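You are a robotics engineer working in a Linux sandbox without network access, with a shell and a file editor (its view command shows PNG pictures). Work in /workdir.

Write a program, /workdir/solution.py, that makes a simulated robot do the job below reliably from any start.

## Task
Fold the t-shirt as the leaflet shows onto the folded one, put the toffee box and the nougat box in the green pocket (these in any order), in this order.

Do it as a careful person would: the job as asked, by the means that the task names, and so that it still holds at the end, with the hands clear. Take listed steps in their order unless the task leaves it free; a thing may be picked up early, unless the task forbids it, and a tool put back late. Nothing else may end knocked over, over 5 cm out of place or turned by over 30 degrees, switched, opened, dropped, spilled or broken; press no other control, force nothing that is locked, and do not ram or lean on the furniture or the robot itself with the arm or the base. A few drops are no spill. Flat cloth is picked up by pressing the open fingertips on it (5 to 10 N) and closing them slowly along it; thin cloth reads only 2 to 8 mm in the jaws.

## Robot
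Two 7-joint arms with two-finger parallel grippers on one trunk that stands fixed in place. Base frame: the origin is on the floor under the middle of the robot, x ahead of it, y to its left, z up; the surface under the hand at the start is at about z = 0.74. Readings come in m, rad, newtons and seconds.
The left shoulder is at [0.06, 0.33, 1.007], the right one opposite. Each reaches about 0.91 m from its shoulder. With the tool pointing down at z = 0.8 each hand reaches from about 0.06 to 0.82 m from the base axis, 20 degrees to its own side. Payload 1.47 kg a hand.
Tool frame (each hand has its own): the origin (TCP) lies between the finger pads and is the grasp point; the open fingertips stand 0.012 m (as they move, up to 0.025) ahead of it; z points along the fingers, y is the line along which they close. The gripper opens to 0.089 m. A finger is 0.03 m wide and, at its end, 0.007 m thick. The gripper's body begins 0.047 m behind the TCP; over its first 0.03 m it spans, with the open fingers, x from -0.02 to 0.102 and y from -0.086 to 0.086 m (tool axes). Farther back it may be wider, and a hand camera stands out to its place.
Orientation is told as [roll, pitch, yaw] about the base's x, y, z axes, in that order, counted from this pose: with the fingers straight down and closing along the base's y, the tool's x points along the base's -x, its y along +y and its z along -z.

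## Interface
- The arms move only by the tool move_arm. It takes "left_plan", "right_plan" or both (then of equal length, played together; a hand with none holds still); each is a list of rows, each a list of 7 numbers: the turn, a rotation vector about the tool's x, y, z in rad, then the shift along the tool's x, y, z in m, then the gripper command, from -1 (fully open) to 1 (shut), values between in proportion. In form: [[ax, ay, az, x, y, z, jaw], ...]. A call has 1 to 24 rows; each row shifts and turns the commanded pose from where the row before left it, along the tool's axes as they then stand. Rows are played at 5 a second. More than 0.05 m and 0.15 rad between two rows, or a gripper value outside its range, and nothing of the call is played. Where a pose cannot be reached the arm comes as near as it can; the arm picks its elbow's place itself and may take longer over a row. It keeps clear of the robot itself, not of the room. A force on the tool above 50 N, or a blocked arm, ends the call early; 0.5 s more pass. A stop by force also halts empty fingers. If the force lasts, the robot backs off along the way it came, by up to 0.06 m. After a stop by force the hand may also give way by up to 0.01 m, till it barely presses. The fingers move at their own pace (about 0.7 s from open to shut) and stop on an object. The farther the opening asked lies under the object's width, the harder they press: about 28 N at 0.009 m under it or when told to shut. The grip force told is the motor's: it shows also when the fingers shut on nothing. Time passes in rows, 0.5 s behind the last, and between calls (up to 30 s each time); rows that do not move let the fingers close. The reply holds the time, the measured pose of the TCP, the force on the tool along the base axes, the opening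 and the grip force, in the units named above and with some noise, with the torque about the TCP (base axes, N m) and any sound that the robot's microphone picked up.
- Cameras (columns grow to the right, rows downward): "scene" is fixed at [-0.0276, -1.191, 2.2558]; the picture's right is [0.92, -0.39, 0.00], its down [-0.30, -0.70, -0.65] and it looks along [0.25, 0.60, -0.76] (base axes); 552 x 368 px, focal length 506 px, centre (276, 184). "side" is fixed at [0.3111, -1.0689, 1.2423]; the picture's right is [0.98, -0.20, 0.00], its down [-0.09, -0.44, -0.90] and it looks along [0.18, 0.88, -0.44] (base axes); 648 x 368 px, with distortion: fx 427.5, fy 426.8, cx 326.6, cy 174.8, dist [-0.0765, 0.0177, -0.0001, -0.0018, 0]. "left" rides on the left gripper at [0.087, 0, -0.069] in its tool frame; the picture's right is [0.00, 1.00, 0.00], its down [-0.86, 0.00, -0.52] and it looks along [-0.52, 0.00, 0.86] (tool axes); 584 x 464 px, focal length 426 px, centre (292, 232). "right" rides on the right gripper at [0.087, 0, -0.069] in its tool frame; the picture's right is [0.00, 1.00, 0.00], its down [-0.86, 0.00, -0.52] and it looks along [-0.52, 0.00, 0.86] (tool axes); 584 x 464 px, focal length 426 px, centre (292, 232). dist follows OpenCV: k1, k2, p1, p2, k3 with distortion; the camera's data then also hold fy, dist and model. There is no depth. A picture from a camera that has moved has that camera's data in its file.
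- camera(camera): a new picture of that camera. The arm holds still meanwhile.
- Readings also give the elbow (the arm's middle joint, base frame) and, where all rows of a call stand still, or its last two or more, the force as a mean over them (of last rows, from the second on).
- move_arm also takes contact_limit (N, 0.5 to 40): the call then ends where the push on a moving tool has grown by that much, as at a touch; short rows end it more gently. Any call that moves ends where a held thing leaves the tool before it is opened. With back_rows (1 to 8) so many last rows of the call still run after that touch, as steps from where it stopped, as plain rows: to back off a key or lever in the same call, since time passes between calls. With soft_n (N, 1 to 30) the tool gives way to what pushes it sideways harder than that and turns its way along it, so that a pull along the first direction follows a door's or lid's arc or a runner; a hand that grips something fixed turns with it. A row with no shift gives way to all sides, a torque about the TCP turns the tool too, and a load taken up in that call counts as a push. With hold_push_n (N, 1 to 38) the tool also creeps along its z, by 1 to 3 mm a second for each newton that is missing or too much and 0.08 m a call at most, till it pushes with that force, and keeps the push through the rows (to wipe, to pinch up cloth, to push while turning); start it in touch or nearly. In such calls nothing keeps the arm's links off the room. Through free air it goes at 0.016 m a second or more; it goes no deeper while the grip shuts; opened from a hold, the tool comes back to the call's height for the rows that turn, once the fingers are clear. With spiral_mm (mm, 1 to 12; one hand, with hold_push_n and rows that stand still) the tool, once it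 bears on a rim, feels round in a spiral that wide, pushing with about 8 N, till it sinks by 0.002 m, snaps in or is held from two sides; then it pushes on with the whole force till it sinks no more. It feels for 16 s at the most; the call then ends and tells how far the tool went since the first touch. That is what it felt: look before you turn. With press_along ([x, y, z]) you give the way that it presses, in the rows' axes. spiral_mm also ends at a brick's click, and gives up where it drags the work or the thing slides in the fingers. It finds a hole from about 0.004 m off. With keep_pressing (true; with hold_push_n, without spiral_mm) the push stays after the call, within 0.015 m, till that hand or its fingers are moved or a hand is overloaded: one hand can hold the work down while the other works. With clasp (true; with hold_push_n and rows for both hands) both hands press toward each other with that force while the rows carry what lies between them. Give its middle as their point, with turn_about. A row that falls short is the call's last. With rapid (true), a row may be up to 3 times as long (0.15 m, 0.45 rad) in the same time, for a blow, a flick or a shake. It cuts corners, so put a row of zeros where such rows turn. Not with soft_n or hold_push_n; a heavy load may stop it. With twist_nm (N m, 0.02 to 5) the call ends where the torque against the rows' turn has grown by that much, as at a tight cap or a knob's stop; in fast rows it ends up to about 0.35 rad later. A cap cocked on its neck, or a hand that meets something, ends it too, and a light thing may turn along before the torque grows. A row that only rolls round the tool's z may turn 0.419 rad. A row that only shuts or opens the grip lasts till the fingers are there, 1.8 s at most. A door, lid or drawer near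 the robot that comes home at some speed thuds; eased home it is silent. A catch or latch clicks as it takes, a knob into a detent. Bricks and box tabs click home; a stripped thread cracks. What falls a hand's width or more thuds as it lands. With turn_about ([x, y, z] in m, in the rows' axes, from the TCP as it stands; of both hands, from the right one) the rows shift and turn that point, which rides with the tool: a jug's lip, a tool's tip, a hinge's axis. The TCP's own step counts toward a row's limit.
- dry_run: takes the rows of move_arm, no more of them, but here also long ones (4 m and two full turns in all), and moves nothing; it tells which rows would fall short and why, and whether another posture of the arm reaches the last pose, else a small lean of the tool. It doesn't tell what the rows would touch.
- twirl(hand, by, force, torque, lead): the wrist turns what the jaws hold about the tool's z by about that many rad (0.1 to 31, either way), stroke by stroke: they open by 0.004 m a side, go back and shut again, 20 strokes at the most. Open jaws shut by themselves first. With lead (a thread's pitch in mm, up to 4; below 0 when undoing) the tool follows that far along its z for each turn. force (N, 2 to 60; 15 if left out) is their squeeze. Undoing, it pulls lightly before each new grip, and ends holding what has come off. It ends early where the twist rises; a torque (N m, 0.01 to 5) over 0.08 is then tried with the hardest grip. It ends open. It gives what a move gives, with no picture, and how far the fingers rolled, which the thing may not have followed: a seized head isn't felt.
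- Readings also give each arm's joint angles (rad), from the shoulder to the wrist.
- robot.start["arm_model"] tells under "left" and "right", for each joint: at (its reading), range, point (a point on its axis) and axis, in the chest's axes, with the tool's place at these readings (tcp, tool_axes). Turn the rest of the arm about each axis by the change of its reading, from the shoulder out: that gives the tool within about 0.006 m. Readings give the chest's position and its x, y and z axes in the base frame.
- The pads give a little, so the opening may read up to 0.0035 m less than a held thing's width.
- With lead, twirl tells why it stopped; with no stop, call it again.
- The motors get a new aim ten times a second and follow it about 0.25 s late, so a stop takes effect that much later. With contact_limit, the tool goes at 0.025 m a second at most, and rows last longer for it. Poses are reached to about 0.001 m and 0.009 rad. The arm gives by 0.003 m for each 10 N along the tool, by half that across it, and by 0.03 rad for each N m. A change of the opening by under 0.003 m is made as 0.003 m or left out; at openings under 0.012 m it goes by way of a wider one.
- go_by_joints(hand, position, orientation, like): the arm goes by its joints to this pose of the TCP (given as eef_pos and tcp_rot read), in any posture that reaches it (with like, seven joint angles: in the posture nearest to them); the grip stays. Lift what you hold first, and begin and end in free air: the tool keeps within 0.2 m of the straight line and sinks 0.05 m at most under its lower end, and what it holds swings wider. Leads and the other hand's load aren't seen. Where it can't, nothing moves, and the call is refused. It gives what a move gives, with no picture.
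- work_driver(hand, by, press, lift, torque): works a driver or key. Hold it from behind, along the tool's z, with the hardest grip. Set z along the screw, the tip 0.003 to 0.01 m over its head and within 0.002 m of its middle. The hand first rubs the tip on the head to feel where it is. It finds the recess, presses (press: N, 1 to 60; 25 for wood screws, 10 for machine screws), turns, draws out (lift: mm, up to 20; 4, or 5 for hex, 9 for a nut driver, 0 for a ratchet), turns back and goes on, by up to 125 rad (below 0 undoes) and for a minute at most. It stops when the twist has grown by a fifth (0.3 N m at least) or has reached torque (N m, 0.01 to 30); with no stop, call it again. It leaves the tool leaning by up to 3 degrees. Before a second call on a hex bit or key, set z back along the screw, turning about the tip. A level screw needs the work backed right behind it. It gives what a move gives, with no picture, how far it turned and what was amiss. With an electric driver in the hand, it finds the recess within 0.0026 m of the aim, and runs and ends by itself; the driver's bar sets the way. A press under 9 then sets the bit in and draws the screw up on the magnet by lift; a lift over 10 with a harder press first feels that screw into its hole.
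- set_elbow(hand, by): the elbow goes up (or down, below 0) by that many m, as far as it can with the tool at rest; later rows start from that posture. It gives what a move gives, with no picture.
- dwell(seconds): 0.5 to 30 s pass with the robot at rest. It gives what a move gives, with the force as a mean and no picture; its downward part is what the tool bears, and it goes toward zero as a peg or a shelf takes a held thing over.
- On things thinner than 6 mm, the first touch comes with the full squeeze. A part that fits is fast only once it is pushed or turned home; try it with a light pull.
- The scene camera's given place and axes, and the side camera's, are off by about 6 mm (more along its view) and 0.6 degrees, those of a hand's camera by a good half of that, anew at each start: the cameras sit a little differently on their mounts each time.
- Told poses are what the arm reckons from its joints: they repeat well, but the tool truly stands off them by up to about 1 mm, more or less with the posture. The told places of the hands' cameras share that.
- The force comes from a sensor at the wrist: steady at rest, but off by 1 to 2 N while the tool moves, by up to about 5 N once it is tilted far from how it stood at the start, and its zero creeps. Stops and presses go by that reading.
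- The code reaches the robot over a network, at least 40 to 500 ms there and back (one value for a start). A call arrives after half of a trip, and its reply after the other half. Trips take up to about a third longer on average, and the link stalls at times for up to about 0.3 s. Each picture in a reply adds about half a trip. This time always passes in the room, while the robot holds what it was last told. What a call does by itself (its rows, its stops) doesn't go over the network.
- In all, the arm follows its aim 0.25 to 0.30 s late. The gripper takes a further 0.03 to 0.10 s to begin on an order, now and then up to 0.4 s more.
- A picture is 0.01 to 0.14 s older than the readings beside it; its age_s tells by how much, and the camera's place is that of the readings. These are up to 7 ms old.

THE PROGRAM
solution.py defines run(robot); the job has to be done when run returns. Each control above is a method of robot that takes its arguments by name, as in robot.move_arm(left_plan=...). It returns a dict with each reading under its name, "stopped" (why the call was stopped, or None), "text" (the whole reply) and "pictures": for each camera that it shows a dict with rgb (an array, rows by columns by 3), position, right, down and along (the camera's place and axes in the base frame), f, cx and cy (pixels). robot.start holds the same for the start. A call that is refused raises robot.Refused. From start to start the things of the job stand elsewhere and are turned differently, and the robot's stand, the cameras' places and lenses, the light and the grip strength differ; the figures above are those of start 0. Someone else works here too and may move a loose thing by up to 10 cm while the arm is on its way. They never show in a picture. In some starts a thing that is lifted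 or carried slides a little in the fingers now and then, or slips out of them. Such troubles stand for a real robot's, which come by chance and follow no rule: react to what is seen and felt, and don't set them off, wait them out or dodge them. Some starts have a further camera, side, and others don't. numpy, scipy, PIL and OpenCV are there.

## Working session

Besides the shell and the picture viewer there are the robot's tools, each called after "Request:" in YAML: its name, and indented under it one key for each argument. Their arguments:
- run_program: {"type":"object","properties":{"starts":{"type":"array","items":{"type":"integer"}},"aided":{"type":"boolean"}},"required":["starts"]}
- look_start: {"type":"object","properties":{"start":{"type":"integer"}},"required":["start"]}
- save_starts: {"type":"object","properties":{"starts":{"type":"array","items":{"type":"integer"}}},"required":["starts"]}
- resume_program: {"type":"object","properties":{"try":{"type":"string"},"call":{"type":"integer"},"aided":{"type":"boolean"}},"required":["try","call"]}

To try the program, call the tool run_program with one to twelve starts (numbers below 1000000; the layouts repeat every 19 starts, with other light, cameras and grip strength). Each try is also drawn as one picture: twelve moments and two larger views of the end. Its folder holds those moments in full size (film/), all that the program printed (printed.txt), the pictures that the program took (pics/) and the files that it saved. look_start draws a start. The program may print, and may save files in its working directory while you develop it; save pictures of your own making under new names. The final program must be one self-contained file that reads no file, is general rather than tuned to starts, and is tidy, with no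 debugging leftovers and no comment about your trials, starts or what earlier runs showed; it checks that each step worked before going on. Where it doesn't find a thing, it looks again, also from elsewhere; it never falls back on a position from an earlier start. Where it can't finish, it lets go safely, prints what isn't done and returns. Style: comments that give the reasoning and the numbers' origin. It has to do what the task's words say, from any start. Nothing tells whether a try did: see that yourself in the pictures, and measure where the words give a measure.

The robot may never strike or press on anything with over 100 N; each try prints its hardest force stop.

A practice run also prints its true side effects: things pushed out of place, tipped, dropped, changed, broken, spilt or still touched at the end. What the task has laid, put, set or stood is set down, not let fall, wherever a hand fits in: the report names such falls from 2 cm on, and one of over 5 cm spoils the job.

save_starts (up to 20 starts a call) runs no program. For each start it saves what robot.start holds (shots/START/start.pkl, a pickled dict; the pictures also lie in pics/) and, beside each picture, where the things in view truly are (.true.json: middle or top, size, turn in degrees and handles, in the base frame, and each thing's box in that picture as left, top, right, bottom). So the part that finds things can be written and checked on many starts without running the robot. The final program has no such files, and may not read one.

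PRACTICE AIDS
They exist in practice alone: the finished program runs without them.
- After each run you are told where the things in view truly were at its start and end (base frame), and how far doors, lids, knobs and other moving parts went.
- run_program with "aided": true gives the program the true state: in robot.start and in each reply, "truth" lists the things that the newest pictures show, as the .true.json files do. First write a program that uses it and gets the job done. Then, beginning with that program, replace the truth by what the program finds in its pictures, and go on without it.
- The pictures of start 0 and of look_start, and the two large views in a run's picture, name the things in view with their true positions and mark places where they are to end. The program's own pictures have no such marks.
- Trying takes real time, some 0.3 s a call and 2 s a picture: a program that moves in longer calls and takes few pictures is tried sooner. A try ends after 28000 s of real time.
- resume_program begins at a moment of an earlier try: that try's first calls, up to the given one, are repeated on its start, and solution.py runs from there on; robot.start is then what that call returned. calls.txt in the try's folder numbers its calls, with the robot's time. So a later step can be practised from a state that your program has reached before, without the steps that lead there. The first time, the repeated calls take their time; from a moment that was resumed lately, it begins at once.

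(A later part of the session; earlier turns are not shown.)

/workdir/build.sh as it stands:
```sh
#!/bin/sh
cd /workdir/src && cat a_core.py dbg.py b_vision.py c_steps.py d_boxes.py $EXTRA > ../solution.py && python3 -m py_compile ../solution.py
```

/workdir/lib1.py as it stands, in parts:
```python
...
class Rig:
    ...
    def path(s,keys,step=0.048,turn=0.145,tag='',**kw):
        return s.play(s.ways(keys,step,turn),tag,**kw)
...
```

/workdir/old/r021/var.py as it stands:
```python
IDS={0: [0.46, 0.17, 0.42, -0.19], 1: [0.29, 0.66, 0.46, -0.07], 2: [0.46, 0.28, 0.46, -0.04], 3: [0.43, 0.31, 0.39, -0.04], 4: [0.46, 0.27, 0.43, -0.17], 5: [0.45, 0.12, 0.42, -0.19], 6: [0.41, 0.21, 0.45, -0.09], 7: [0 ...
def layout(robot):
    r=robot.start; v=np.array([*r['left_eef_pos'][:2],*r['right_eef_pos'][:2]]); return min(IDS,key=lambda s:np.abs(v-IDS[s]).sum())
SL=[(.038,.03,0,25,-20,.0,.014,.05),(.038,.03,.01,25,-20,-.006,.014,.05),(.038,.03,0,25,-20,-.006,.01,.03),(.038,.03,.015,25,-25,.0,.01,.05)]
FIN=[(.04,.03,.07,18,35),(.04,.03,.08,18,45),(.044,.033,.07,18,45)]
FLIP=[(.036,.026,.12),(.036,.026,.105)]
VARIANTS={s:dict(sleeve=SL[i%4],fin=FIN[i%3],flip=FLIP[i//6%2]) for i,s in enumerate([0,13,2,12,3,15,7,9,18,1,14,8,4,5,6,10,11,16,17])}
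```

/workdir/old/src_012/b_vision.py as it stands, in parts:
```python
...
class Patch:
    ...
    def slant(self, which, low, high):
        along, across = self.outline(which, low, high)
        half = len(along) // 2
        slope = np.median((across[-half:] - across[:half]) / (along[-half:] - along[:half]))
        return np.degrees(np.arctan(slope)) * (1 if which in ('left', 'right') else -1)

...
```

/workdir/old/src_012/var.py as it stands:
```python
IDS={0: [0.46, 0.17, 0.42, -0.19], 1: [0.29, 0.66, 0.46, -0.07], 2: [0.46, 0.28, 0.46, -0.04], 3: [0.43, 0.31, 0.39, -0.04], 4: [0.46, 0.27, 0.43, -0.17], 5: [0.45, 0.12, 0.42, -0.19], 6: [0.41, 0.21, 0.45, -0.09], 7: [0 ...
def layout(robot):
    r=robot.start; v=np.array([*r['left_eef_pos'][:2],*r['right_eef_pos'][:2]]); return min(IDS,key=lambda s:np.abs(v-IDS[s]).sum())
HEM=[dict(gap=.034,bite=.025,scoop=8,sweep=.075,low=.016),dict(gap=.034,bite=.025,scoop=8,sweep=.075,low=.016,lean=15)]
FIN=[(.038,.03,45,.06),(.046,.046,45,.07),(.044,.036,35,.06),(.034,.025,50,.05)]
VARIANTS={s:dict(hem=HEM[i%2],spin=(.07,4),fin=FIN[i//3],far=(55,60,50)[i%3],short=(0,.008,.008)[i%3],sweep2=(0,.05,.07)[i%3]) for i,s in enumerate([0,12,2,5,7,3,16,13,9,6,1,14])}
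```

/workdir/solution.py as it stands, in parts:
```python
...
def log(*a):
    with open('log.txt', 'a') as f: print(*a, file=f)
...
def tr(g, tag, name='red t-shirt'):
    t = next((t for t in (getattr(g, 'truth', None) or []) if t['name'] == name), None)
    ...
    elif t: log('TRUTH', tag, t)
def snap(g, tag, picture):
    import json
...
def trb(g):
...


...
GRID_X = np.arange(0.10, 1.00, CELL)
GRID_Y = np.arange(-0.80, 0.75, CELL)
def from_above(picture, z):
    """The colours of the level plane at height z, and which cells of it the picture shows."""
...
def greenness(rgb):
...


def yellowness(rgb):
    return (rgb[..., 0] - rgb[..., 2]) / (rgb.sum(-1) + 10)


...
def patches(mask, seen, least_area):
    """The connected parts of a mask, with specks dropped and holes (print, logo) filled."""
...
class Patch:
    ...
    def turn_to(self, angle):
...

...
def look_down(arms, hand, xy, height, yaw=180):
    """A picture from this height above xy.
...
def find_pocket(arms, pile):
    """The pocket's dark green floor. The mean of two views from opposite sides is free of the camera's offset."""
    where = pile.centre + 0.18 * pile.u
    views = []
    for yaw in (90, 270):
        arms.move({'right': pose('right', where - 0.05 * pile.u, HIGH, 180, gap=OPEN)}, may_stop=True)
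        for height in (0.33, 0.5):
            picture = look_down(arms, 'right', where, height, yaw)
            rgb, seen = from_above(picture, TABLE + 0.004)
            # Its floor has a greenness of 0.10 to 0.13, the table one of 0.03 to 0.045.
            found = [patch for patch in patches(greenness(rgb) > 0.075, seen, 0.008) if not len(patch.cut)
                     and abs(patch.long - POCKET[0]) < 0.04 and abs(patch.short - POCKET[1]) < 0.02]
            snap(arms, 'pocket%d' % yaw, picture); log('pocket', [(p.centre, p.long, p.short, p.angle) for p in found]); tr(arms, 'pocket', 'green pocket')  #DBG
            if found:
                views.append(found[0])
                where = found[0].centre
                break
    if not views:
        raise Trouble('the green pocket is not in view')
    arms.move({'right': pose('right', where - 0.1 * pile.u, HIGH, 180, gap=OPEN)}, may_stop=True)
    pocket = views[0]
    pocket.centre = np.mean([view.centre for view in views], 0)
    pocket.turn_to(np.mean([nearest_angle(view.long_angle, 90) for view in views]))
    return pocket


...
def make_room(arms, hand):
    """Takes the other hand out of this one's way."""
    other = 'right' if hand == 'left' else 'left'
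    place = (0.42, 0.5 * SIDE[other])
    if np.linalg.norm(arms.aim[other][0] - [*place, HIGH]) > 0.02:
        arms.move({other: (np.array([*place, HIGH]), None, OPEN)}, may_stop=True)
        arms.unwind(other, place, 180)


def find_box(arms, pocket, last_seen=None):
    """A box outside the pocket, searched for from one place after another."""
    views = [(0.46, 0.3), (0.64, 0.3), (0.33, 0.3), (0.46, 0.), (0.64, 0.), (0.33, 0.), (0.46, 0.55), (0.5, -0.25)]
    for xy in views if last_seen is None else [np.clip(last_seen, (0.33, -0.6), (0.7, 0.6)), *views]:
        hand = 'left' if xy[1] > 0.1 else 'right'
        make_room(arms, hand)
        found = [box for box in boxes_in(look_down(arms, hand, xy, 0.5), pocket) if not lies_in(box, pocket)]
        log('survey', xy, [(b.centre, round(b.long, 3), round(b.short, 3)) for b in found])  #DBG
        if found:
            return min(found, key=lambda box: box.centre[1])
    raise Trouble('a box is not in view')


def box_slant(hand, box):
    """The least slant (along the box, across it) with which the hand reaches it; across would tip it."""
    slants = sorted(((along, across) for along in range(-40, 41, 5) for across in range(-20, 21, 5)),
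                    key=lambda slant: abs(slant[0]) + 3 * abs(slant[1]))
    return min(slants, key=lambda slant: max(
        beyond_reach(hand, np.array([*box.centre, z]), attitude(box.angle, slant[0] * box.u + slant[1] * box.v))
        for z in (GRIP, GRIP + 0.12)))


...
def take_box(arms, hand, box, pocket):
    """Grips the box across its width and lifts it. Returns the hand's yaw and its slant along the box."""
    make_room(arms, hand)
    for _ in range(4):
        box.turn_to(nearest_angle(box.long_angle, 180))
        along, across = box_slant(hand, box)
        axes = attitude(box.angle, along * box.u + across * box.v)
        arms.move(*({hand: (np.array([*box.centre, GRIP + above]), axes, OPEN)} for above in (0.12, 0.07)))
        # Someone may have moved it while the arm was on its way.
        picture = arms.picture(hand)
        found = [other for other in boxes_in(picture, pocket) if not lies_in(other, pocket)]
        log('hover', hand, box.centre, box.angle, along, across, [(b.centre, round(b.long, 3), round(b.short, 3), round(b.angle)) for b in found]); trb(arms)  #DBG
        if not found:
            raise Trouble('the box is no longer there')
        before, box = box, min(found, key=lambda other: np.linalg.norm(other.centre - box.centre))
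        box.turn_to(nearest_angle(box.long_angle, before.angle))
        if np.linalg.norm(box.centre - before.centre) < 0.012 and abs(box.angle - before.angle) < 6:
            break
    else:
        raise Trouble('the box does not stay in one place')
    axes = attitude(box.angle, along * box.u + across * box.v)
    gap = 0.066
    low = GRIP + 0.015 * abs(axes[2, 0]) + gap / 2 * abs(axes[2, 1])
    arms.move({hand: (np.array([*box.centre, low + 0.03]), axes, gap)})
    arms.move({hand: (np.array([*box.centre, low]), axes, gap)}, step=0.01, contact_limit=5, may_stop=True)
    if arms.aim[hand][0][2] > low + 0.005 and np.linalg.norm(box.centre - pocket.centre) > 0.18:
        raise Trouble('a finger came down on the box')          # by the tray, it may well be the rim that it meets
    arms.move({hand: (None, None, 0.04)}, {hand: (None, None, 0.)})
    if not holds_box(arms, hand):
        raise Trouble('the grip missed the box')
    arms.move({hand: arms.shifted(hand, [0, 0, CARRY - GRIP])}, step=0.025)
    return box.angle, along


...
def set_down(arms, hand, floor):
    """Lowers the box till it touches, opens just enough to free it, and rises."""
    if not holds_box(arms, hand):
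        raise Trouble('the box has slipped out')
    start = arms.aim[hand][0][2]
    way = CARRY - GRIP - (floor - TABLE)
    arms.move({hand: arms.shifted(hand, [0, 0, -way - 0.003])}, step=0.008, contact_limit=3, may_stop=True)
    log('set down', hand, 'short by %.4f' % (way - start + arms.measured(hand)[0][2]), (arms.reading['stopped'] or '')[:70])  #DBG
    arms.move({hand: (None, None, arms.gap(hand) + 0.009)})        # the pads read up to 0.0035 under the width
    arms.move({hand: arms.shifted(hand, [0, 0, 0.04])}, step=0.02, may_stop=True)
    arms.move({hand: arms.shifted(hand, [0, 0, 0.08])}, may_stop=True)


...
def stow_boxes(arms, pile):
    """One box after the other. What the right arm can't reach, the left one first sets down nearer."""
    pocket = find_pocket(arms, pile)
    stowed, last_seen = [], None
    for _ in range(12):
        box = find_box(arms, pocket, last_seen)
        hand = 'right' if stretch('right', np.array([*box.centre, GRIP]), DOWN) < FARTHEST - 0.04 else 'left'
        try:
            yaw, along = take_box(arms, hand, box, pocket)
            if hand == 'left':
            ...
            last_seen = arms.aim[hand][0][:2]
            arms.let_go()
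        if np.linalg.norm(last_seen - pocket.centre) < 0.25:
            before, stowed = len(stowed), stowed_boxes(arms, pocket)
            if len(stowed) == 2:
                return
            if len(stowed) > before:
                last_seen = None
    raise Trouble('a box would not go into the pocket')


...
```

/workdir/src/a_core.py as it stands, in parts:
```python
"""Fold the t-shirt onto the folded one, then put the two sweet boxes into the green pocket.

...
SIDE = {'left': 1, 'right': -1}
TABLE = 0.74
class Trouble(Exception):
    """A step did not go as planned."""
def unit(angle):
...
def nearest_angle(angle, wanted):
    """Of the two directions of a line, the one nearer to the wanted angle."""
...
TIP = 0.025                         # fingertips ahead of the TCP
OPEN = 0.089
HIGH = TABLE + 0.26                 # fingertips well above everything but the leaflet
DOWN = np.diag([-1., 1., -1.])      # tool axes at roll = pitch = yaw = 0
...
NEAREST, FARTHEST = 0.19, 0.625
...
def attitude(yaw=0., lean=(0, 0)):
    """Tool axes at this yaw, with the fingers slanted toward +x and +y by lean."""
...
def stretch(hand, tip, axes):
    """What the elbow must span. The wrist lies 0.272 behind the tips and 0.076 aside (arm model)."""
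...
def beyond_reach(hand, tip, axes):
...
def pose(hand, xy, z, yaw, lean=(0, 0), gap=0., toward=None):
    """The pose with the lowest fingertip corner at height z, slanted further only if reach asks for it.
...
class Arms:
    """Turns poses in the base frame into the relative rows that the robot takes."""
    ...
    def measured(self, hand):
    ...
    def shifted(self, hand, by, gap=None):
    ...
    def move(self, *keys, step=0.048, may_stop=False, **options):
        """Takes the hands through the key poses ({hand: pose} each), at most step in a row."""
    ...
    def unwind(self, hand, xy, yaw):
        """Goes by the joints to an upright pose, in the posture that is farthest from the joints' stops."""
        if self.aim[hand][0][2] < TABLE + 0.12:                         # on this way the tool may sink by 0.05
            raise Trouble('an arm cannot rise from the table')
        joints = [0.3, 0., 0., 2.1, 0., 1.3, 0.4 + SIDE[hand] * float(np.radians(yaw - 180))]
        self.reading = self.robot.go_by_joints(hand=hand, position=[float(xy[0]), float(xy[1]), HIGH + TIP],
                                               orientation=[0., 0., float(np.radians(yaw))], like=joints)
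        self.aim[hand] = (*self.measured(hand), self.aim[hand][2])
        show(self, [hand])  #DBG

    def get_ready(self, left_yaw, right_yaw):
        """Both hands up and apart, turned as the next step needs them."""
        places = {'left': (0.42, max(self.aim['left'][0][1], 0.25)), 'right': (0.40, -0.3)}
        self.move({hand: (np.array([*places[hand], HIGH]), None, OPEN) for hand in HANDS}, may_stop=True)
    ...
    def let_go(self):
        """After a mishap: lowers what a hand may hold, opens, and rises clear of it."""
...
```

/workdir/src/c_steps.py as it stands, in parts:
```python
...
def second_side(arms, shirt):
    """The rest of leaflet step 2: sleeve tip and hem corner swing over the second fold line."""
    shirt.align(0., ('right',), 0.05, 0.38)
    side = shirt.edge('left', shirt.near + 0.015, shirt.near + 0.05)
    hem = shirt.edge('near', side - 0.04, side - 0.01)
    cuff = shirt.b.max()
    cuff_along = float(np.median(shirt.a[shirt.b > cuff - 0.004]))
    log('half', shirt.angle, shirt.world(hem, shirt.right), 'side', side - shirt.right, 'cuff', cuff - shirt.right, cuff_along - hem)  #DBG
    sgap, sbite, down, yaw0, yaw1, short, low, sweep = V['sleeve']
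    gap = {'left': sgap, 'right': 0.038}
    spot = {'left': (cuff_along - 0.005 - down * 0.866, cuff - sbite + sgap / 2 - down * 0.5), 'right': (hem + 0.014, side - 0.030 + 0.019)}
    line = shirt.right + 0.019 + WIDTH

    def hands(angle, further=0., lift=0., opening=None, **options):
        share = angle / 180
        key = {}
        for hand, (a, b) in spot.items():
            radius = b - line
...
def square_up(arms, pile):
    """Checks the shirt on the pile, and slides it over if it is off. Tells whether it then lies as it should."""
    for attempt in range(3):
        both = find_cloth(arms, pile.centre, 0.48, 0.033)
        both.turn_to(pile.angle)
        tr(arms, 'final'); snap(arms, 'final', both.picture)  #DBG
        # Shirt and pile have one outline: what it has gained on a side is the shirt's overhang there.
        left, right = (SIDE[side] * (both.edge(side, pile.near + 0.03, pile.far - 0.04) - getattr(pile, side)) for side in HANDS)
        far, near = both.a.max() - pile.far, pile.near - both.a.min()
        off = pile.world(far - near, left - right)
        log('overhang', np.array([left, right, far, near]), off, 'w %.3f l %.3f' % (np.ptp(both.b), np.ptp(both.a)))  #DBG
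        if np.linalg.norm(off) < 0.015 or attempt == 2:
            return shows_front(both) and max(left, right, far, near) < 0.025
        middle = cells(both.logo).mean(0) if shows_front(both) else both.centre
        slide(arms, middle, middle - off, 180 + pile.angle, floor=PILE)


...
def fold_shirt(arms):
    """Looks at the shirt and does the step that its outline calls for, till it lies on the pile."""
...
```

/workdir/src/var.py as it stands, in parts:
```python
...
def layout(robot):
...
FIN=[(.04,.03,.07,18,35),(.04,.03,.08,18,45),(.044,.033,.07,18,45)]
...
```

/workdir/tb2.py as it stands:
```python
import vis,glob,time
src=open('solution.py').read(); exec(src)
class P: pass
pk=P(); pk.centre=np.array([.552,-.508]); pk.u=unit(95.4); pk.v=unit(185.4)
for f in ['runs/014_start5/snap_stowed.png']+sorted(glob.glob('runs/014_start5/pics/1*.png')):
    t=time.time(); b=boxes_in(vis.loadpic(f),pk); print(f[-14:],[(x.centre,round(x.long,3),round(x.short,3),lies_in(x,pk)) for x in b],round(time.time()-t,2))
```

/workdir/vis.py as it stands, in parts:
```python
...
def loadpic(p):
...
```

View /workdir/v/a.png

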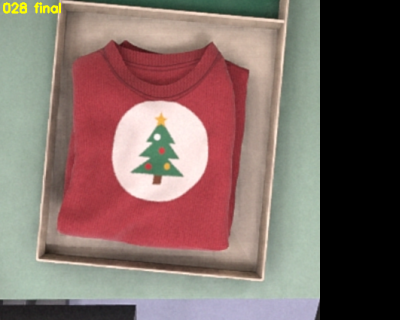

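```bash
cd /workdir && cat > src/d_boxes.py <<'E'


# --------------------------------------------------------------------------------------- the boxes

POCKET = np.array([0.24, 0.068])            # inner length and width
FLOOR, RIM = TABLE + 0.004, TABLE + 0.028   # of the tray
GRIP = TABLE + 0.007                        # fingertips on a box: both boxes are about 0.02 high
LIFT = 0.046                                # a carried box clears the rim by 0.018, and has not far to fall
RELAY = (0.48, 0.02)                        # the shirt has left the table free here, and both arms reach it


def pocket_in(picture):
    """The pocket's floor, if it is in full view. Its greenness is 0.10 to 0.13, the table's 0.03 to 0.045."""
    rgb, seen = from_above(picture, FLOOR)
    for patch in patches(greenness(rgb) > 0.075, seen, 0.008):
        if not len(patch.cut) and abs(patch.long - POCKET[0]) < 0.04 and abs(patch.short - POCKET[1]) < 0.02:
            patch.turn_to(nearest_angle(patch.long_angle, 90))
            return patch
    return None


def find_pocket(arms, pile):
    """The pocket lies beyond the pile. The mean of two views from opposite sides is free of the camera's offset."""
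    where = pile.centre + 0.18 * pile.u
    views = []
    for yaw in (90, 270):
        arms.move({'right': pose('right', where - 0.05 * pile.u, HIGH, 180, gap=OPEN)}, may_stop=True)
        for height in (0.33, 0.5):
            view = pocket_in(look_down(arms, 'right', where, height, yaw))
            log('pocket', view and (view.centre, view.long, view.short, view.angle)); tr(arms, 'pocket', 'green pocket')  #DBG
            if view:
                views.append(view)
                where = view.centre
                break
    if not views:
        raise Trouble('the green pocket is not in view')
    arms.move({'right': pose('right', where - 0.1 * pile.u, HIGH, 180, gap=OPEN)}, may_stop=True)
    pocket = views[0]
    pocket.centre = np.mean([view.centre for view in views], 0)
    pocket.turn_to(np.mean([view.angle for view in views]))
    return pocket


def boxes_in(picture, pocket, longest=0.11):
    """Box-sized things in the picture. White is less green than the table by 0.05, yellow is yellower by 0.2."""
    rgb, seen = from_above(picture, TABLE + 0.015)
    green, yellow = greenness(rgb), yellowness(rgb)
    along, across = (np.add.outer((GRID_X - pocket.centre[0]) * axis[0], (GRID_Y - pocket.centre[1]) * axis[1])
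                     for axis in (pocket.u, pocket.v))
    in_tray = (np.abs(along) < POCKET[0] / 2 + 0.015) & (across > -POCKET[1] / 2) & (across < 0.32)
    table = seen & ~in_tray
    table &= np.abs(green - np.percentile(green[table], 80)) < 0.025
    other = (green < np.median(green[table]) - 0.028) | (yellow > np.median(yellow[table]) + 0.08)
    other |= rgb.min(-1) > (np.median(rgb[table][:, 1]) + 255) / 2              # glare on a glossy top
    other &= ~(in_tray & (across > POCKET[1] / 2 - 0.006))                      # the part with the shirts
    other = cv2.morphologyEx(other.astype(np.uint8), cv2.MORPH_CLOSE, np.ones((3, 3), np.uint8))
    other = cv2.morphologyEx(other, cv2.MORPH_OPEN, cv2.getStructuringElement(cv2.MORPH_ELLIPSE, (15, 15)))  # rims go
    # The boxes measure 0.07 x 0.036 and 0.08 x 0.032. A slanted view adds their sides, a tilt shortens them.
    return [box for box in patches(other > 0, seen, 0.001) if not len(box.cut)
            and 0.052 < box.long < longest and 0.017 < box.short < 0.06 and box.area > 0.7 * box.long * box.short]


def inside(points, pocket, allowance=0.012):
    """The allowance is for the camera's offset, and for the rim, which joins a box that touches it."""
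    offsets = (points - pocket.centre) @ np.array([pocket.u, pocket.v]).T
    return bool(np.all(np.abs(offsets) < POCKET / 2 + allowance))


def loose_boxes(picture, pocket):
    return [box for box in boxes_in(picture, pocket) if not inside(box.points, pocket)]


def make_room(arms, hand):
    """Takes the other hand out of this one's way."""
    other = 'right' if hand == 'left' else 'left'
    place = (0.42, 0.5 * SIDE[other])
    if np.linalg.norm(arms.aim[other][0] - [*place, HIGH]) > 0.02:
        arms.move({other: (np.array([*place, HIGH]), None, OPEN)}, may_stop=True)
        arms.unwind(other, place, 180)


def find_box(arms, pocket, last_seen):
    """A box outside the pocket, searched for from one place after another; of two, the one on the right."""
    views = [(0.48, 0.3), (0.64, 0.3), (0.33, 0.3), (0.48, 0.55), (0.48, 0.), (0.64, 0.), (0.33, 0.), (0.55, -0.25)]
    for xy in views if last_seen is None else [np.clip(last_seen, (0.33, -0.6), (0.7, 0.6)), *views]:
        hand = 'left' if xy[1] > 0.1 else 'right'
        make_room(arms, hand)
        found = loose_boxes(look_down(arms, hand, xy, 0.5), pocket)
        log('survey', xy, [(b.centre, round(b.long, 3), round(b.short, 3)) for b in found])  #DBG
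        if found:
            return min(found, key=lambda box: box.centre[1])
    raise Trouble('a box is not in view')


def box_slant(hand, box):
    """The least slant (along the box, across it) with which the hand reaches it; across would tip it."""
    slants = sorted(((along, across) for along in range(-40, 41, 5) for across in range(-20, 21, 5)),
                    key=lambda slant: abs(slant[0]) + 3 * abs(slant[1]))
    return min(slants, key=lambda slant: max(
        beyond_reach(hand, np.array([*box.centre, z]), attitude(box.angle, slant[0] * box.u + slant[1] * box.v))
        for z in (GRIP, GRIP + 0.12)))


def hover_over_box(arms, hand, box, pocket):
    """Follows the box till it is seen right under the hand: someone may move it while the arm is on its way."""
    box.turn_to(nearest_angle(box.long_angle, 180))
    above = 0.07
    for _ in range(5):
        along, across = box_slant(hand, box)
        axes = attitude(box.angle, along * box.u + across * box.v)
        arms.move(*({hand: (np.array([*box.centre, GRIP + z]), axes, OPEN)} for z in (0.12, above)), may_stop=True)
        found = loose_boxes(arms.picture(hand), pocket)
        log('hover', hand, box.centre, round(box.angle), along, across, [(b.centre, round(b.long, 3), round(b.short, 3), round(b.angle)) for b in found]); trb(arms)  #DBG
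        if found:
            before, box = box, min(found, key=lambda other: np.linalg.norm(other.centre - box.centre))
            box.turn_to(nearest_angle(box.long_angle, before.angle))
            if np.linalg.norm(box.centre - before.centre) < 0.012 and abs(box.angle - before.angle) < 6:
                return box
        elif above < 0.2:
            above = 0.2                             # a wider view, with the lamp's glare elsewhere
        else:
            break
    raise Trouble('the box is no longer there')


def check_box_held(arms, hand):
    if not 0.015 < arms.gap(hand) < 0.045:
        raise Trouble('the box is not in the fingers')


class Hold:
    """How a hand has gripped a box: its yaw, its slant along the box, and the fingertips' height."""

    def __init__(self, hand, yaw, slant, z):
        self.hand, self.yaw, self.slant, self.z = hand, yaw, slant, z

    def at(self, xy, lift, yaw):
        """The key pose that has the box level, and this much above the table."""
        return {self.hand: (np.array([*xy, self.z + lift]), attitude(yaw, self.slant * unit(yaw)), 0.)}


def take_box(arms, hand, box, pocket):
    """Grips the box across its width and lifts it."""
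    make_room(arms, hand)
    box = hover_over_box(arms, hand, box, pocket)
    along, across = box_slant(hand, box)
    axes = attitude(box.angle, along * box.u + across * box.v)
    by_tray = inside(box.centre, pocket, 0.05)
    gap = 0.05 if by_tray else 0.066                # with the fingers' own 0.014, 0.05 still fits the pocket
    low = GRIP + 0.015 * abs(axes[2, 0]) + gap / 2 * abs(axes[2, 1])
    arms.move({hand: (np.array([*box.centre, low + 0.045]), axes, gap)})
    arms.move({hand: (np.array([*box.centre, low]), axes, gap)}, step=0.01, contact_limit=5, may_stop=True)
    if arms.aim[hand][0][2] > low + 0.005:
        if not by_tray:
            raise Trouble('a finger came down on the box')
        arms.move({hand: arms.shifted(hand, [0, 0, 0.003])})       # off the rim, against which the box leans
    arms.move({hand: (None, None, 0.04)}, {hand: (None, None, 0.)})
    check_box_held(arms, hand)
    hold = Hold(hand, box.angle, along, arms.aim[hand][0][2])
    arms.move({hand: arms.shifted(hand, [0, 0, LIFT])}, step=0.025)
    return hold


def set_down(arms, hold, places, yaw, floor):
    """Lowers the box till it touches, opens just enough to free it, and rises.

    A touch 0.02 too soon is the rim or the other box: it has slid in the fingers, so the next place is tried.
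    """
    hand = hold.hand
    for place in places:
        arms.move(hold.at(arms.aim[hand][0][:2], LIFT, yaw), hold.at(place, LIFT, yaw), step=0.03)
        check_box_held(arms, hand)
        arms.move(hold.at(place, floor - TABLE - 0.003, yaw), step=0.008, contact_limit=3, may_stop=True)
        log('set down', hand, 'short by %.4f' % (arms.aim[hand][0][2] - hold.z - floor + TABLE), (arms.reading['stopped'] or '')[:70])  #DBG
        if arms.aim[hand][0][2] - hold.z < floor - TABLE + 0.013:
            break
    arms.move({hand: (None, None, max(arms.gap(hand) + 0.009, 0.03))})     # the pads read up to 0.0035 too little
    arms.move({hand: arms.shifted(hand, [0, 0, 0.04])}, step=0.02, may_stop=True)
    arms.move({hand: arms.shifted(hand, [0, 0, 0.08])}, may_stop=True)


def look_into(arms, pocket):
    """The boxes whose middles are in the pocket, from right to left, each with its ends along the pocket."""
    make_room(arms, 'right')
    picture = look_down(arms, 'right', pocket.centre, 0.4)
    floor = pocket_in(picture)
    if floor and np.linalg.norm(floor.centre - pocket.centre) > 0.015:         # the tray has been moved
        pocket.centre = floor.centre
        pocket.turn_to(floor.angle)
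    found = [box for box in boxes_in(picture, pocket, 0.18) if inside(box.centre, pocket, -0.004)]
    for box in found:
        along = (box.points - pocket.centre) @ pocket.u
        box.ends = along.min(), along.max()
    snap(arms, 'stowed', picture); log('stowed', [(np.array(b.ends), round((b.centre - pocket.centre) @ pocket.v, 3), round(b.short, 3)) for b in found]); trb(arms)  #DBG
    return sorted(found, key=lambda box: box.ends)


def widest_space(box):
    """The longer stretch of the pocket that this box leaves free."""
    return max((-POCKET[0] / 2, box.ends[0]), (box.ends[1], POCKET[0] / 2), key=lambda ends: ends[1] - ends[0])


def nudge(arms, pocket, start, end, z):
    """Shut fingertips push to the right along the pocket, their leading side from start to end."""
    def at(along, above=0.):
        return {'right': pose('right', pocket.centre + (along + 0.015) * pocket.u, z + above, pocket.angle)}

    arms.move(at(start, 0.16), at(start, 0.04))
    arms.move(at(start), at(end), step=0.01, contact_limit=4, may_stop=True)
    arms.move({'right': arms.shifted('right', [0, 0, 0.12])}, may_stop=True)


def stowed_boxes(arms, pocket):
    """The boxes in the pocket. One that has slipped there is first pushed off the rim, or out of the next one's way."""
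    found = look_into(arms, pocket)
    if found and found[-1].ends[1] > POCKET[0] / 2 - 0.002:
        nudge(arms, pocket, found[-1].ends[1] + 0.015, POCKET[0] / 2 - 0.012, RIM + 0.003)
        found = look_into(arms, pocket)
    if len(found) == 1 and found[0].long < 0.11 and np.ptp(widest_space(found[0])) < 0.105:
        nudge(arms, pocket, found[0].ends[1] + 0.012, -0.015, FLOOR + 0.006)
        found = look_into(arms, pocket)
    return [box for box in found if inside(box.points, pocket)]


def into_pocket(arms, hold, pocket, stowed):
    """The box comes in over the pocket's left end, and goes to the right half or to the space that is left."""
    along = np.mean(widest_space(stowed[0])) if stowed else -0.058
    entry = pocket.centre + 0.2 * pocket.u
    here = arms.aim['right'][0][:2]
    way = [((here + entry) / 2, (hold.yaw + pocket.angle) / 2), (entry, pocket.angle)] if (here - entry) @ pocket.u > 0 else []
    places = [pocket.centre + (along + aside) * pocket.u for aside in (0, 0.02, -0.02, 0)]
    arms.move(*(hold.at(xy, LIFT, yaw) for xy, yaw in [*way, (places[0], pocket.angle)]), step=0.035)
    set_down(arms, hold, places, pocket.angle, FLOOR)


def stow_boxes(arms, pile):
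    """One box after the other. What the right arm can't reach, the left one first sets down nearer."""
    pocket = find_pocket(arms, pile)
    stowed, last_seen = [], None
    for _ in range(20):
        box = find_box(arms, pocket, last_seen)
        reached = stretch('right', np.array([*box.centre, GRIP]), DOWN) < FARTHEST - 0.04
        hand = 'right' if reached or box.centre[1] < RELAY[1] else 'left'
        try:
            hold = take_box(arms, hand, box, pocket)
            if hand == 'right':
                into_pocket(arms, hold, pocket, stowed)
            else:
                set_down(arms, hold, [RELAY], hold.yaw, TABLE)
            last_seen = arms.aim[hand][0][:2]
        except Trouble as trouble:
            log('MISHAP', trouble)  #DBG
            last_seen = arms.aim[hand][0][:2]
            arms.let_go()
        if inside(last_seen, pocket, 0.1):
            before, stowed = len(stowed), stowed_boxes(arms, pocket)
            if sum(1 if box.long < 0.11 else 2 for box in stowed) >= 2:        # end to end, two look like one
                return
            if len(stowed) > before:
                last_seen = None
    raise Trouble('a box would not go into the pocket')


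def run(robot):
    global V  #DBG
    V = VARIANTS[layout(robot)]; log('variant', V)  #DBG
    arms = Arms(robot)
    undone = ['the t-shirt does not lie neatly folded on the other', 'the boxes are not both in the green pocket']
    try:
        arms.get_ready(10, 180)
        pile = fold_shirt(arms)
        if square_up(arms, pile):
            del undone[0]
        stow_boxes(arms, pile)
        del undone[-1]
    except (Trouble, robot.Refused) as trouble:
        log('TROUBLE', trouble)  #DBG
        print('Stopped:', trouble)
        arms.let_go()
    for item in undone:
        print('Not done:', item)
E
python3 - <<'E'
p='/workdir/src/c_steps.py'; s=open(p).read()
s=s.replace("np.linalg.norm(off) < 0.015 or","np.linalg.norm(off) < 0.012 or")
s=s.replace("""    sgap, sbite, down, yaw0, yaw1, short, low, sweep = V['sleeve']
""","""    sgap, sbite, down, yaw0, yaw1, short, low, sweep = (.038,.03,.015,25,-25,.0,.01,.05)
""")
open(p,'w').write(s)
p='/workdir/src/a_core.py'; s=open(p).read()
s=s.replace("""        self.reading = self.robot.go_by_joints(hand=hand, position=[float(xy[0]), float(xy[1]), HIGH + TIP],
                                               orientation=[0., 0., float(np.radians(yaw))], like=joints)
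        self.aim[hand] = (*self.measured(hand), self.aim[hand][2])
""","""        try:
            self.reading = self.robot.go_by_joints(hand=hand, position=[float(xy[0]), float(xy[1]), HIGH + TIP],
                                                   orientation=[0., 0., float(np.radians(yaw))], like=joints)
            self.aim[hand] = (*self.measured(hand), self.aim[hand][2])
        except self.robot.Refused:
            log('REFUSED')  #DBG
            self.move({hand: (np.array([*xy, HIGH]), attitude(yaw), None)})
""")
open(p,'w').write(s)
p='/workdir/src/var.py'; s=open(p).read()
s=s[:s.index('SL=')]+"""FIN=[(.058,.048,.075,18,.5),(.054,.045,.07,20,.5)]
FLIP=[(.036,.026,.12),(.036,.026,.13)]
VARIANTS={s:dict(fin=FIN[i%2],flip=FLIP[i//2%2]) for i,s in enumerate([4,5,6,10,11,16,17,13,14,15,2,18,0,1,3,7,8,9,12])}
"""
open(p,'w').write(s)
E
sed -i 's/lies_in(x,pk)/inside(x.points,pk)/' tb2.py; EXTRA=var.py ./build.sh; python3 -m pyflakes solution.py 2>&1 | head; python3 tb3.py 021; python3 - <<'E'
import sys; sys.path.insert(0,'/workdir')
import vis,glob
exec(open('/workdir/solution.py').read())
for f in sorted(glob.glob('/workdir/runs/021_start*/snap_stowed.png')):
    p=pocket_in(vis.loadpic(f)); print(f[18:26],p and (p.centre,round(p.angle,1)),end='; ')
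E
```

```text
python3.13: No module named pyflakes
166
021_start1 survey 190_left []
021_start13 survey 173_left []
021_start14 survey 204_left []
021_start15 hover 158_right [('t', -8, -1, -1, 69, 38)]
021_start15 hover 222_right [('t', -8, -1, 0, 69, 38)]
021_start2 survey 129_left [('n', -3, 0, -1, 80, 35), ('t', 3, -2, -1, 68, 40)]
021_start7 survey 162_left []
start0/s (array([ 0.538, -0.485]), 96.1); start1/s (array([ 0.707, -0.337]), 96.9); start12/ None; start13/ (array([ 0.648, -0.518]), 75.1); start14/ (array([ 0.57, -0.38]), 87.9); start15/ (array([ 0.556, -0.512]), 85.0); start18/ (array([ 0.692, -0.344]), 91.1); start2/s None; start3/s None; start7/s (array([ 0.61 , -0.517]), 81.5); start8/s (array([ 0.602, -0.516]), 83.7); start9/s (array([ 0.576, -0.42 ]), 85.1); 
```

```bash
cd /workdir && cat >> src/var.py <<'E'
DROPS={4:[(0,.108)],5:[(0,.14)],6:[(0,0.)],10:[(1,.10)],11:[(0,.122)],17:[(1,.125)]}
for s in DROPS: VARIANTS[s]['drops']=DROPS[s]
_into=into_pocket
def into_pocket(arms,hold,pocket,stowed):
    d=V.get('drops')
    if d and d[0][0]==len(stowed):
        a=d.pop(0)[1]; entry=pocket.centre+.2*pocket.u
        arms.move(hold.at((arms.aim['right'][0][:2]+entry)/2,LIFT,(hold.yaw+pocket.angle)/2),hold.at(entry,LIFT,pocket.angle),hold.at(pocket.centre+a*pocket.u,LIFT,pocket.angle),step=.035)
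        arms.move({'right':(None,None,.05)}); raise Trouble('TEST DROP')
    _into(arms,hold,pocket,stowed)
E
EXTRA=var.py ./build.sh
```

```text
(no output)
```

Request:
run_program:
  starts: [4,5,6,10,11,16,17,13,14,15,2,18]
  aided: true

```text
start 4: the program ran to its end; ended at 464 s after 174 calls; force stops 0; side effects: none; picture: runs/029_start4/film.png
truly, at the start (base frame, m): red t-shirt middle [0.441, -0.003, 0.742], its own corners (two of the hem, then the upper outer ends) [[0.215, 0.17, 0.742], [0.205, -0.163, 0.742], [0.548, -0.259, 0.743], [0.563, 0.246, 0.743]], the middle of its top edge [0.644, -0.009, 0.742], 100% lying open; toffee box middle [0.397, 0.39, 0.751], turned -152.0 degrees; green pocket top [0.57, -0.427, 0.744], turned -90.0 degrees; nougat box middle [0.35, 0.27, 0.75], turned -33.0 degrees; folded red t-shirt middle [0.39, -0.426, 0.754], turned -90.0 degrees; gift tray middle [0.428, -0.427, 0.754], turned -90.0 degrees
truly, at the end (base frame, m): red t-shirt middle [0.384, -0.428, 0.777], its own corners (two of the hem, then the upper outer ends) [[0.49, -0.384, 0.77], [0.49, -0.467, 0.77], [0.398, -0.372, 0.776], [0.415, -0.48, 0.779]], the middle of its top edge [0.493, -0.426, 0.769], 26% lying open; toffee box middle [0.569, -0.461, 0.755], turned 90.0 degrees; green pocket top [0.57, -0.427, 0.744], turned -90.0 degrees; nougat box middle [0.569, -0.348, 0.754], turned -91.0 degrees; gift tray middle [0.428, -0.427, 0.754], turned -90.0 degrees; folded red t-shirt middle [0.39, -0.426, 0.754], turned -90.0 degrees; folding leaflet middle [0.748, -0.463, 0.873], turned -96.0 degrees

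start 5: the program ran to its end; ended at 330 s after 168 calls; force stops 0; side effects: none; picture: runs/029_start5/film.png
truly, at the start (base frame, m): red t-shirt middle [0.451, -0.08, 0.742], its own corners (two of the hem, then the upper outer ends) [[0.22, 0.087, 0.742], [0.22, -0.246, 0.742], [0.566, -0.332, 0.743], [0.566, 0.173, 0.743]], the middle of its top edge [0.654, -0.08, 0.742], 100% lying open; toffee box middle [0.287, 0.231, 0.751], turned -164.0 degrees; green pocket top [0.553, -0.501, 0.744], turned -85.0 degrees; nougat box middle [0.554, 0.21, 0.75], turned -5.0 degrees; folded red t-shirt middle [0.374, -0.517, 0.754], turned -85.0 degrees; gift tray middle [0.412, -0.514, 0.754], turned -85.0 degrees
truly, at the end (base frame, m): red t-shirt middle [0.358, -0.518, 0.777], its own corners (two of the hem, then the upper outer ends) [[0.452, -0.482, 0.766], [0.456, -0.543, 0.77], [0.382, -0.467, 0.778], [0.399, -0.578, 0.783]], the middle of its top edge [0.475, -0.504, 0.766], 27% lying open; toffee box middle [0.548, -0.461, 0.755], turned 95.0 degrees; green pocket top [0.553, -0.502, 0.744], turned -85.0 degrees; nougat box middle [0.557, -0.574, 0.754], turned -84.0 degrees; gift tray middle [0.412, -0.514, 0.754], turned -85.0 degrees; folded red t-shirt middle [0.374, -0.517, 0.754], turned -85.0 degrees; folding leaflet middle [0.762, -0.542, 0.873], turned -86.0 degrees

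start 6: the program ran to its end; ended at 348 s after 163 calls; force stops 0; side effects: toffee box was let fall 4 cm into its place; picture: runs/029_start6/film.png
truly, at the start (base frame, m): red t-shirt middle [0.501, 0.02, 0.742], its own corners (two of the hem, then the upper outer ends) [[0.269, 0.187, 0.742], [0.27, -0.146, 0.742], [0.616, -0.232, 0.743], [0.616, 0.273, 0.743]], the middle of its top edge [0.704, 0.02, 0.742], 100% lying open; toffee box middle [0.435, 0.323, 0.751], turned -130.0 degrees; green pocket top [0.618, -0.399, 0.744], turned -83.0 degrees; nougat box middle [0.539, 0.41, 0.75], turned -53.0 degrees; folded red t-shirt middle [0.439, -0.42, 0.754], turned -83.0 degrees; gift tray middle [0.477, -0.416, 0.754], turned -83.0 degrees
truly, at the end (base frame, m): red t-shirt middle [0.427, -0.417, 0.778], its own corners (two of the hem, then the upper outer ends) [[0.52, -0.363, 0.766], [0.528, -0.453, 0.771], [0.454, -0.38, 0.773], [0.47, -0.464, 0.784]], the middle of its top edge [0.542, -0.402, 0.767], 28% lying open; toffee box middle [0.624, -0.449, 0.755], turned 97.0 degrees; green pocket top [0.617, -0.399, 0.744], turned -83.0 degrees; nougat box middle [0.61, -0.348, 0.754], turned -83.0 degrees; gift tray middle [0.477, -0.416, 0.754], turned -83.0 degrees; folded red t-shirt middle [0.439, -0.42, 0.754], turned -83.0 degrees; folding leaflet middle [0.821, -0.385, 0.873], turned -89.0 degrees

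start 10: the program ran to its end; ended at 362 s after 179 calls; force stops 0; side effects: none; picture: runs/029_start10/film.png
truly, at the start (base frame, m): red t-shirt middle [0.501, -0.03, 0.742], its own corners (two of the hem, then the upper outer ends) [[0.269, 0.137, 0.742], [0.27, -0.196, 0.742], [0.616, -0.282, 0.743], [0.616, 0.223, 0.743]], the middle of its top edge [0.704, -0.03, 0.742], 100% lying open; toffee box middle [0.486, 0.333, 0.751], turned -122.0 degrees; green pocket top [0.604, -0.436, 0.744], turned -89.0 degrees; nougat box middle [0.641, 0.304, 0.75], turned -164.0 degrees; folded red t-shirt middle [0.424, -0.44, 0.754], turned -89.0 degrees; gift tray middle [0.463, -0.439, 0.754], turned -89.0 degrees
truly, at the end (base frame, m): red t-shirt middle [0.411, -0.438, 0.779], its own corners (two of the hem, then the upper outer ends) [[0.506, -0.41, 0.766], [0.503, -0.458, 0.77], [0.442, -0.381, 0.777], [0.451, -0.494, 0.788]], the middle of its top edge [0.526, -0.437, 0.766], 27% lying open; toffee box middle [0.598, -0.398, 0.755], turned 91.0 degrees; green pocket top [0.603, -0.436, 0.744], turned -89.0 degrees; nougat box middle [0.603, -0.5, 0.754], turned 92.0 degrees; gift tray middle [0.462, -0.439, 0.754], turned -89.0 degrees; folded red t-shirt middle [0.424, -0.44, 0.754], turned -89.0 degrees; folding leaflet middle [0.792, -0.461, 0.873], turned -91.0 degrees

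start 11: the program ran to its end; ended at 374 s after 169 calls; force stops 0; side effects: none; picture: runs/029_start11/film.png
truly, at the start (base frame, m): red t-shirt middle [0.502, -0.005, 0.742], its own corners (two of the hem, then the upper outer ends) [[0.267, 0.157, 0.742], [0.274, -0.176, 0.742], [0.622, -0.255, 0.743], [0.611, 0.249, 0.743]], the middle of its top edge [0.705, -0.001, 0.742], 100% lying open; toffee box middle [0.61, 0.311, 0.751], turned -37.0 degrees; green pocket top [0.591, -0.476, 0.744], turned -89.0 degrees; nougat box middle [0.446, 0.338, 0.75], turned -123.0 degrees; folded red t-shirt middle [0.411, -0.48, 0.754], turned -89.0 degrees; gift tray middle [0.45, -0.479, 0.754], turned -89.0 degrees
truly, at the end (base frame, m): red t-shirt middle [0.398, -0.481, 0.779], its own corners (two of the hem, then the upper outer ends) [[0.495, -0.448, 0.771], [0.496, -0.51, 0.769], [0.411, -0.432, 0.783], [0.436, -0.533, 0.782]], the middle of its top edge [0.509, -0.468, 0.766], 27% lying open; toffee box middle [0.582, -0.422, 0.755], turned -89.0 degrees; green pocket top [0.591, -0.476, 0.744], turned -89.0 degrees; nougat box middle [0.591, -0.516, 0.754], turned 92.0 degrees; gift tray middle [0.45, -0.479, 0.754], turned -89.0 degrees; folded red t-shirt middle [0.411, -0.48, 0.754], turned -89.0 degrees; folding leaflet middle [0.779, -0.475, 0.873], turned -96.0 degrees

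start 16: the program ran to its end; ended at 325 s after 147 calls; force stops 0; side effects: none; picture: runs/029_start16/film.png
truly, at the start (base frame, m): red t-shirt middle [0.453, -0.002, 0.742], its own corners (two of the hem, then the upper outer ends) [[0.22, 0.163, 0.742], [0.223, -0.17, 0.742], [0.57, -0.253, 0.743], [0.566, 0.251, 0.743]], the middle of its top edge [0.656, 0.0, 0.742], 100% lying open; toffee box middle [0.332, 0.259, 0.751], turned 3.0 degrees; green pocket top [0.555, -0.483, 0.744], turned -90.0 degrees; nougat box middle [0.588, 0.341, 0.75], turned -91.0 degrees; gift tray middle [0.414, -0.483, 0.754], turned -90.0 degrees; folded red t-shirt middle [0.375, -0.483, 0.754], turned -90.0 degrees; folding leaflet middle [0.726, -0.446, 0.873], turned -86.0 degrees
truly, at the end (base frame, m): red t-shirt middle [0.369, -0.484, 0.777], its own corners (two of the hem, then the upper outer ends) [[0.469, -0.449, 0.766], [0.468, -0.527, 0.77], [0.391, -0.443, 0.774], [0.403, -0.538, 0.782]], the middle of its top edge [0.482, -0.481, 0.766], 28% lying open; toffee box middle [0.555, -0.541, 0.755], turned -88.0 degrees; green pocket top [0.555, -0.483, 0.744], turned -89.0 degrees; nougat box middle [0.549, -0.435, 0.754], turned -89.0 degrees; gift tray middle [0.413, -0.485, 0.754], turned -89.0 degrees; folded red t-shirt middle [0.375, -0.485, 0.754], turned -89.0 degrees; folding leaflet middle [0.726, -0.446, 0.873], turned -86.0 degrees

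start 17: the program ran to its end; ended at 439 s after 206 calls; force stops 0; side effects: none; picture: runs/029_start17/film.png
truly, at the start (base frame, m): red t-shirt middle [0.451, -0.03, 0.742], its own corners (two of the hem, then the upper outer ends) [[0.219, 0.137, 0.742], [0.22, -0.196, 0.742], [0.566, -0.282, 0.743], [0.566, 0.223, 0.743]], the middle of its top edge [0.654, -0.03, 0.742], 100% lying open; toffee box middle [0.477, 0.405, 0.751], turned 22.0 degrees; green pocket top [0.553, -0.496, 0.744], turned -104.0 degrees; nougat box middle [0.649, 0.198, 0.75], turned -126.0 degrees; folded red t-shirt middle [0.378, -0.453, 0.754], turned -104.0 degrees; gift tray middle [0.415, -0.463, 0.754], turned -104.0 degrees
truly, at the end (base frame, m): red t-shirt middle [0.367, -0.45, 0.778], its own corners (two of the hem, then the upper outer ends) [[0.469, -0.436, 0.767], [0.448, -0.498, 0.772], [0.415, -0.41, 0.775], [0.392, -0.5, 0.779]], the middle of its top edge [0.478, -0.478, 0.766], 28% lying open; toffee box middle [0.538, -0.55, 0.755], turned -104.0 degrees; green pocket top [0.554, -0.497, 0.744], turned -104.0 degrees; nougat box middle [0.566, -0.438, 0.754], turned -105.0 degrees; gift tray middle [0.416, -0.464, 0.754], turned -104.0 degrees; folded red t-shirt middle [0.379, -0.454, 0.754], turned -104.0 degrees; folding leaflet middle [0.756, -0.475, 0.873], turned -86.0 degrees

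start 13: the program ran to its end; ended at 397 s after 202 calls; force stops 0; side effects: none; picture: runs/029_start13/film.png
truly, at the start (base frame, m): red t-shirt middle [0.551, -0.03, 0.742], its own corners (two of the hem, then the upper outer ends) [[0.319, 0.137, 0.742], [0.32, -0.196, 0.742], [0.666, -0.282, 0.743], [0.666, 0.223, 0.743]], the middle of its top edge [0.754, -0.03, 0.742], 100% lying open; toffee box middle [0.403, 0.303, 0.751], turned -105.0 degrees; green pocket top [0.652, -0.517, 0.744], turned -105.0 degrees; nougat box middle [0.674, 0.319, 0.75], turned -43.0 degrees; folded red t-shirt middle [0.478, -0.471, 0.754], turned -105.0 degrees; gift tray middle [0.515, -0.481, 0.754], turned -105.0 degrees; folding leaflet middle [0.865, -0.456, 0.873], turned -89.0 degrees
truly, at the end (base frame, m): red t-shirt middle [0.47, -0.472, 0.777], its own corners (two of the hem, then the upper outer ends) [[0.577, -0.456, 0.768], [0.55, -0.526, 0.766], [0.511, -0.437, 0.774], [0.49, -0.528, 0.779]], the middle of its top edge [0.578, -0.498, 0.766], 27% lying open; toffee box middle [0.636, -0.576, 0.755], turned 76.0 degrees; green pocket top [0.652, -0.517, 0.744], turned -105.0 degrees; nougat box middle [0.662, -0.475, 0.754], turned -105.0 degrees; gift tray middle [0.515, -0.481, 0.754], turned -105.0 degrees; folded red t-shirt middle [0.478, -0.471, 0.754], turned -105.0 degrees; folding leaflet middle [0.865, -0.456, 0.873], turned -89.0 degrees

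start 14: the program ran to its end; ended at 344 s after 165 calls; force stops 0; side effects: none; picture: runs/029_start14/film.png
truly, at the start (base frame, m): red t-shirt middle [0.451, 0.02, 0.742], its own corners (two of the hem, then the upper outer ends) [[0.219, 0.187, 0.742], [0.22, -0.146, 0.742], [0.566, -0.232, 0.743], [0.566, 0.273, 0.743]], the middle of its top edge [0.654, 0.02, 0.742], 100% lying open; toffee box middle [0.268, 0.323, 0.751], turned -149.0 degrees; green pocket top [0.568, -0.384, 0.744], turned -92.0 degrees; nougat box middle [0.661, 0.258, 0.75], turned 41.0 degrees; folded red t-shirt middle [0.388, -0.376, 0.754], turned -93.0 degrees; gift tray middle [0.427, -0.378, 0.754], turned -92.0 degrees; folding leaflet middle [0.764, -0.372, 0.873], turned -87.0 degrees
truly, at the end (base frame, m): red t-shirt middle [0.38, -0.375, 0.777], its own corners (two of the hem, then the upper outer ends) [[0.482, -0.341, 0.767], [0.426, -0.405, 0.766], [0.403, -0.315, 0.775], [0.405, -0.431, 0.786]], the middle of its top edge [0.488, -0.383, 0.766], 26% lying open; toffee box middle [0.564, -0.443, 0.755], turned 87.0 degrees; green pocket top [0.569, -0.384, 0.744], turned -92.0 degrees; nougat box middle [0.569, -0.335, 0.754], turned -93.0 degrees; gift tray middle [0.427, -0.378, 0.754], turned -92.0 degrees; folded red t-shirt middle [0.389, -0.376, 0.754], turned -93.0 degrees; folding leaflet middle [0.764, -0.372, 0.873], turned -87.0 degrees

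start 15: the program ran to its end; ended at 322 s after 160 calls; force stops 0; side effects: none; picture: runs/029_start15/film.png
truly, at the start (base frame, m): red t-shirt middle [0.451, -0.08, 0.742], its own corners (two of the hem, then the upper outer ends) [[0.22, 0.087, 0.742], [0.22, -0.246, 0.742], [0.566, -0.332, 0.743], [0.566, 0.173, 0.743]], the middle of its top edge [0.654, -0.08, 0.742], 100% lying open; toffee box middle [0.43, 0.218, 0.751], turned -171.0 degrees; green pocket top [0.55, -0.513, 0.744], turned -95.0 degrees; nougat box middle [0.343, 0.15, 0.75], turned -100.0 degrees; folded red t-shirt middle [0.371, -0.495, 0.754], turned -96.0 degrees; gift tray middle [0.409, -0.5, 0.754], turned -95.0 degrees; folding leaflet middle [0.764, -0.446, 0.873], turned -86.0 degrees
truly, at the end (base frame, m): red t-shirt middle [0.358, -0.492, 0.779], its own corners (two of the hem, then the upper outer ends) [[0.428, -0.468, 0.766], [0.458, -0.53, 0.769], [0.385, -0.436, 0.778], [0.392, -0.547, 0.781]], the middle of its top edge [0.468, -0.504, 0.766], 26% lying open; toffee box middle [0.545, -0.566, 0.755], turned 85.0 degrees; green pocket top [0.55, -0.513, 0.744], turned -95.0 degrees; nougat box middle [0.555, -0.457, 0.754], turned 85.0 degrees; gift tray middle [0.409, -0.5, 0.754], turned -95.0 degrees; folded red t-shirt middle [0.371, -0.496, 0.754], turned -96.0 degrees; folding leaflet middle [0.764, -0.446, 0.873], turned -86.0 degrees

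start 2: the program ran to its end; ended at 72 s after 30 calls; force stops 0; side effects: none; picture: runs/029_start2/film.png
truly, at the start (base frame, m): red t-shirt middle [0.425, 0.097, 0.742], its own corners (two of the hem, then the upper outer ends) [[0.195, 0.266, 0.742], [0.192, -0.067, 0.742], [0.537, -0.156, 0.743], [0.542, 0.348, 0.743]], the middle of its top edge [0.628, 0.095, 0.742], 100% lying open; toffee box middle [0.385, 0.421, 0.751], turned 1.0 degrees; green pocket top [0.534, -0.363, 0.744], turned -93.0 degrees; nougat box middle [0.572, 0.394, 0.75], turned 129.0 degrees; gift tray middle [0.393, -0.356, 0.754], turned -93.0 degrees; folded red t-shirt middle [0.355, -0.354, 0.754], turned -93.0 degrees; folding leaflet middle [0.746, -0.304, 0.873], turned -86.0 degrees
truly, at the end (base frame, m): red t-shirt middle [0.416, 0.055, 0.747], its own corners (two of the hem, then the upper outer ends) [[0.194, 0.033, 0.75], [0.191, 0.073, 0.753], [0.474, 0.221, 0.751], [0.534, 0.099, 0.747]], the middle of its top edge [0.617, 0.042, 0.742], 57% lying open; toffee box middle [0.385, 0.421, 0.751], turned 1.0 degrees; green pocket top [0.534, -0.363, 0.744], turned -93.0 degrees; nougat box middle [0.572, 0.394, 0.75], turned 129.0 degrees
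Stopped: the shirt lies in a shape that no step of the leaflet starts from
Not done: the t-shirt does not lie neatly folded on the other
Not done: the boxes are not both in the green pocket

start 18: the program ran to its end; ended at 440 s after 220 calls; force stops 0; side effects: none; picture: runs/029_start18/film.png
truly, at the start (base frame, m): red t-shirt middle [0.605, 0.106, 0.742], its own corners (two of the hem, then the upper outer ends) [[0.367, 0.264, 0.742], [0.38, -0.069, 0.742], [0.729, -0.141, 0.743], [0.71, 0.363, 0.743]], the middle of its top edge [0.808, 0.114, 0.742], 100% lying open; toffee box middle [0.58, 0.473, 0.751], turned -167.0 degrees; green pocket top [0.695, -0.339, 0.744], turned -89.0 degrees; nougat box middle [0.516, 0.333, 0.75], turned 28.0 degrees; folded red t-shirt middle [0.515, -0.342, 0.754], turned -89.0 degrees; gift tray middle [0.553, -0.342, 0.754], turned -89.0 degrees
truly, at the end (base frame, m): red t-shirt middle [0.506, -0.344, 0.778], its own corners (two of the hem, then the upper outer ends) [[0.605, -0.291, 0.766], [0.595, -0.394, 0.766], [0.531, -0.288, 0.776], [0.539, -0.413, 0.787]], the middle of its top edge [0.61, -0.336, 0.767], 25% lying open; toffee box middle [0.692, -0.289, 0.755], turned 91.0 degrees; green pocket top [0.695, -0.339, 0.744], turned -89.0 degrees; nougat box middle [0.696, -0.398, 0.754], turned -89.0 degrees; gift tray middle [0.554, -0.342, 0.754], turned -89.0 degrees; folded red t-shirt middle [0.516, -0.343, 0.754], turned -89.0 degrees; folding leaflet middle [0.89, -0.376, 0.873], turned -100.0 degrees
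```

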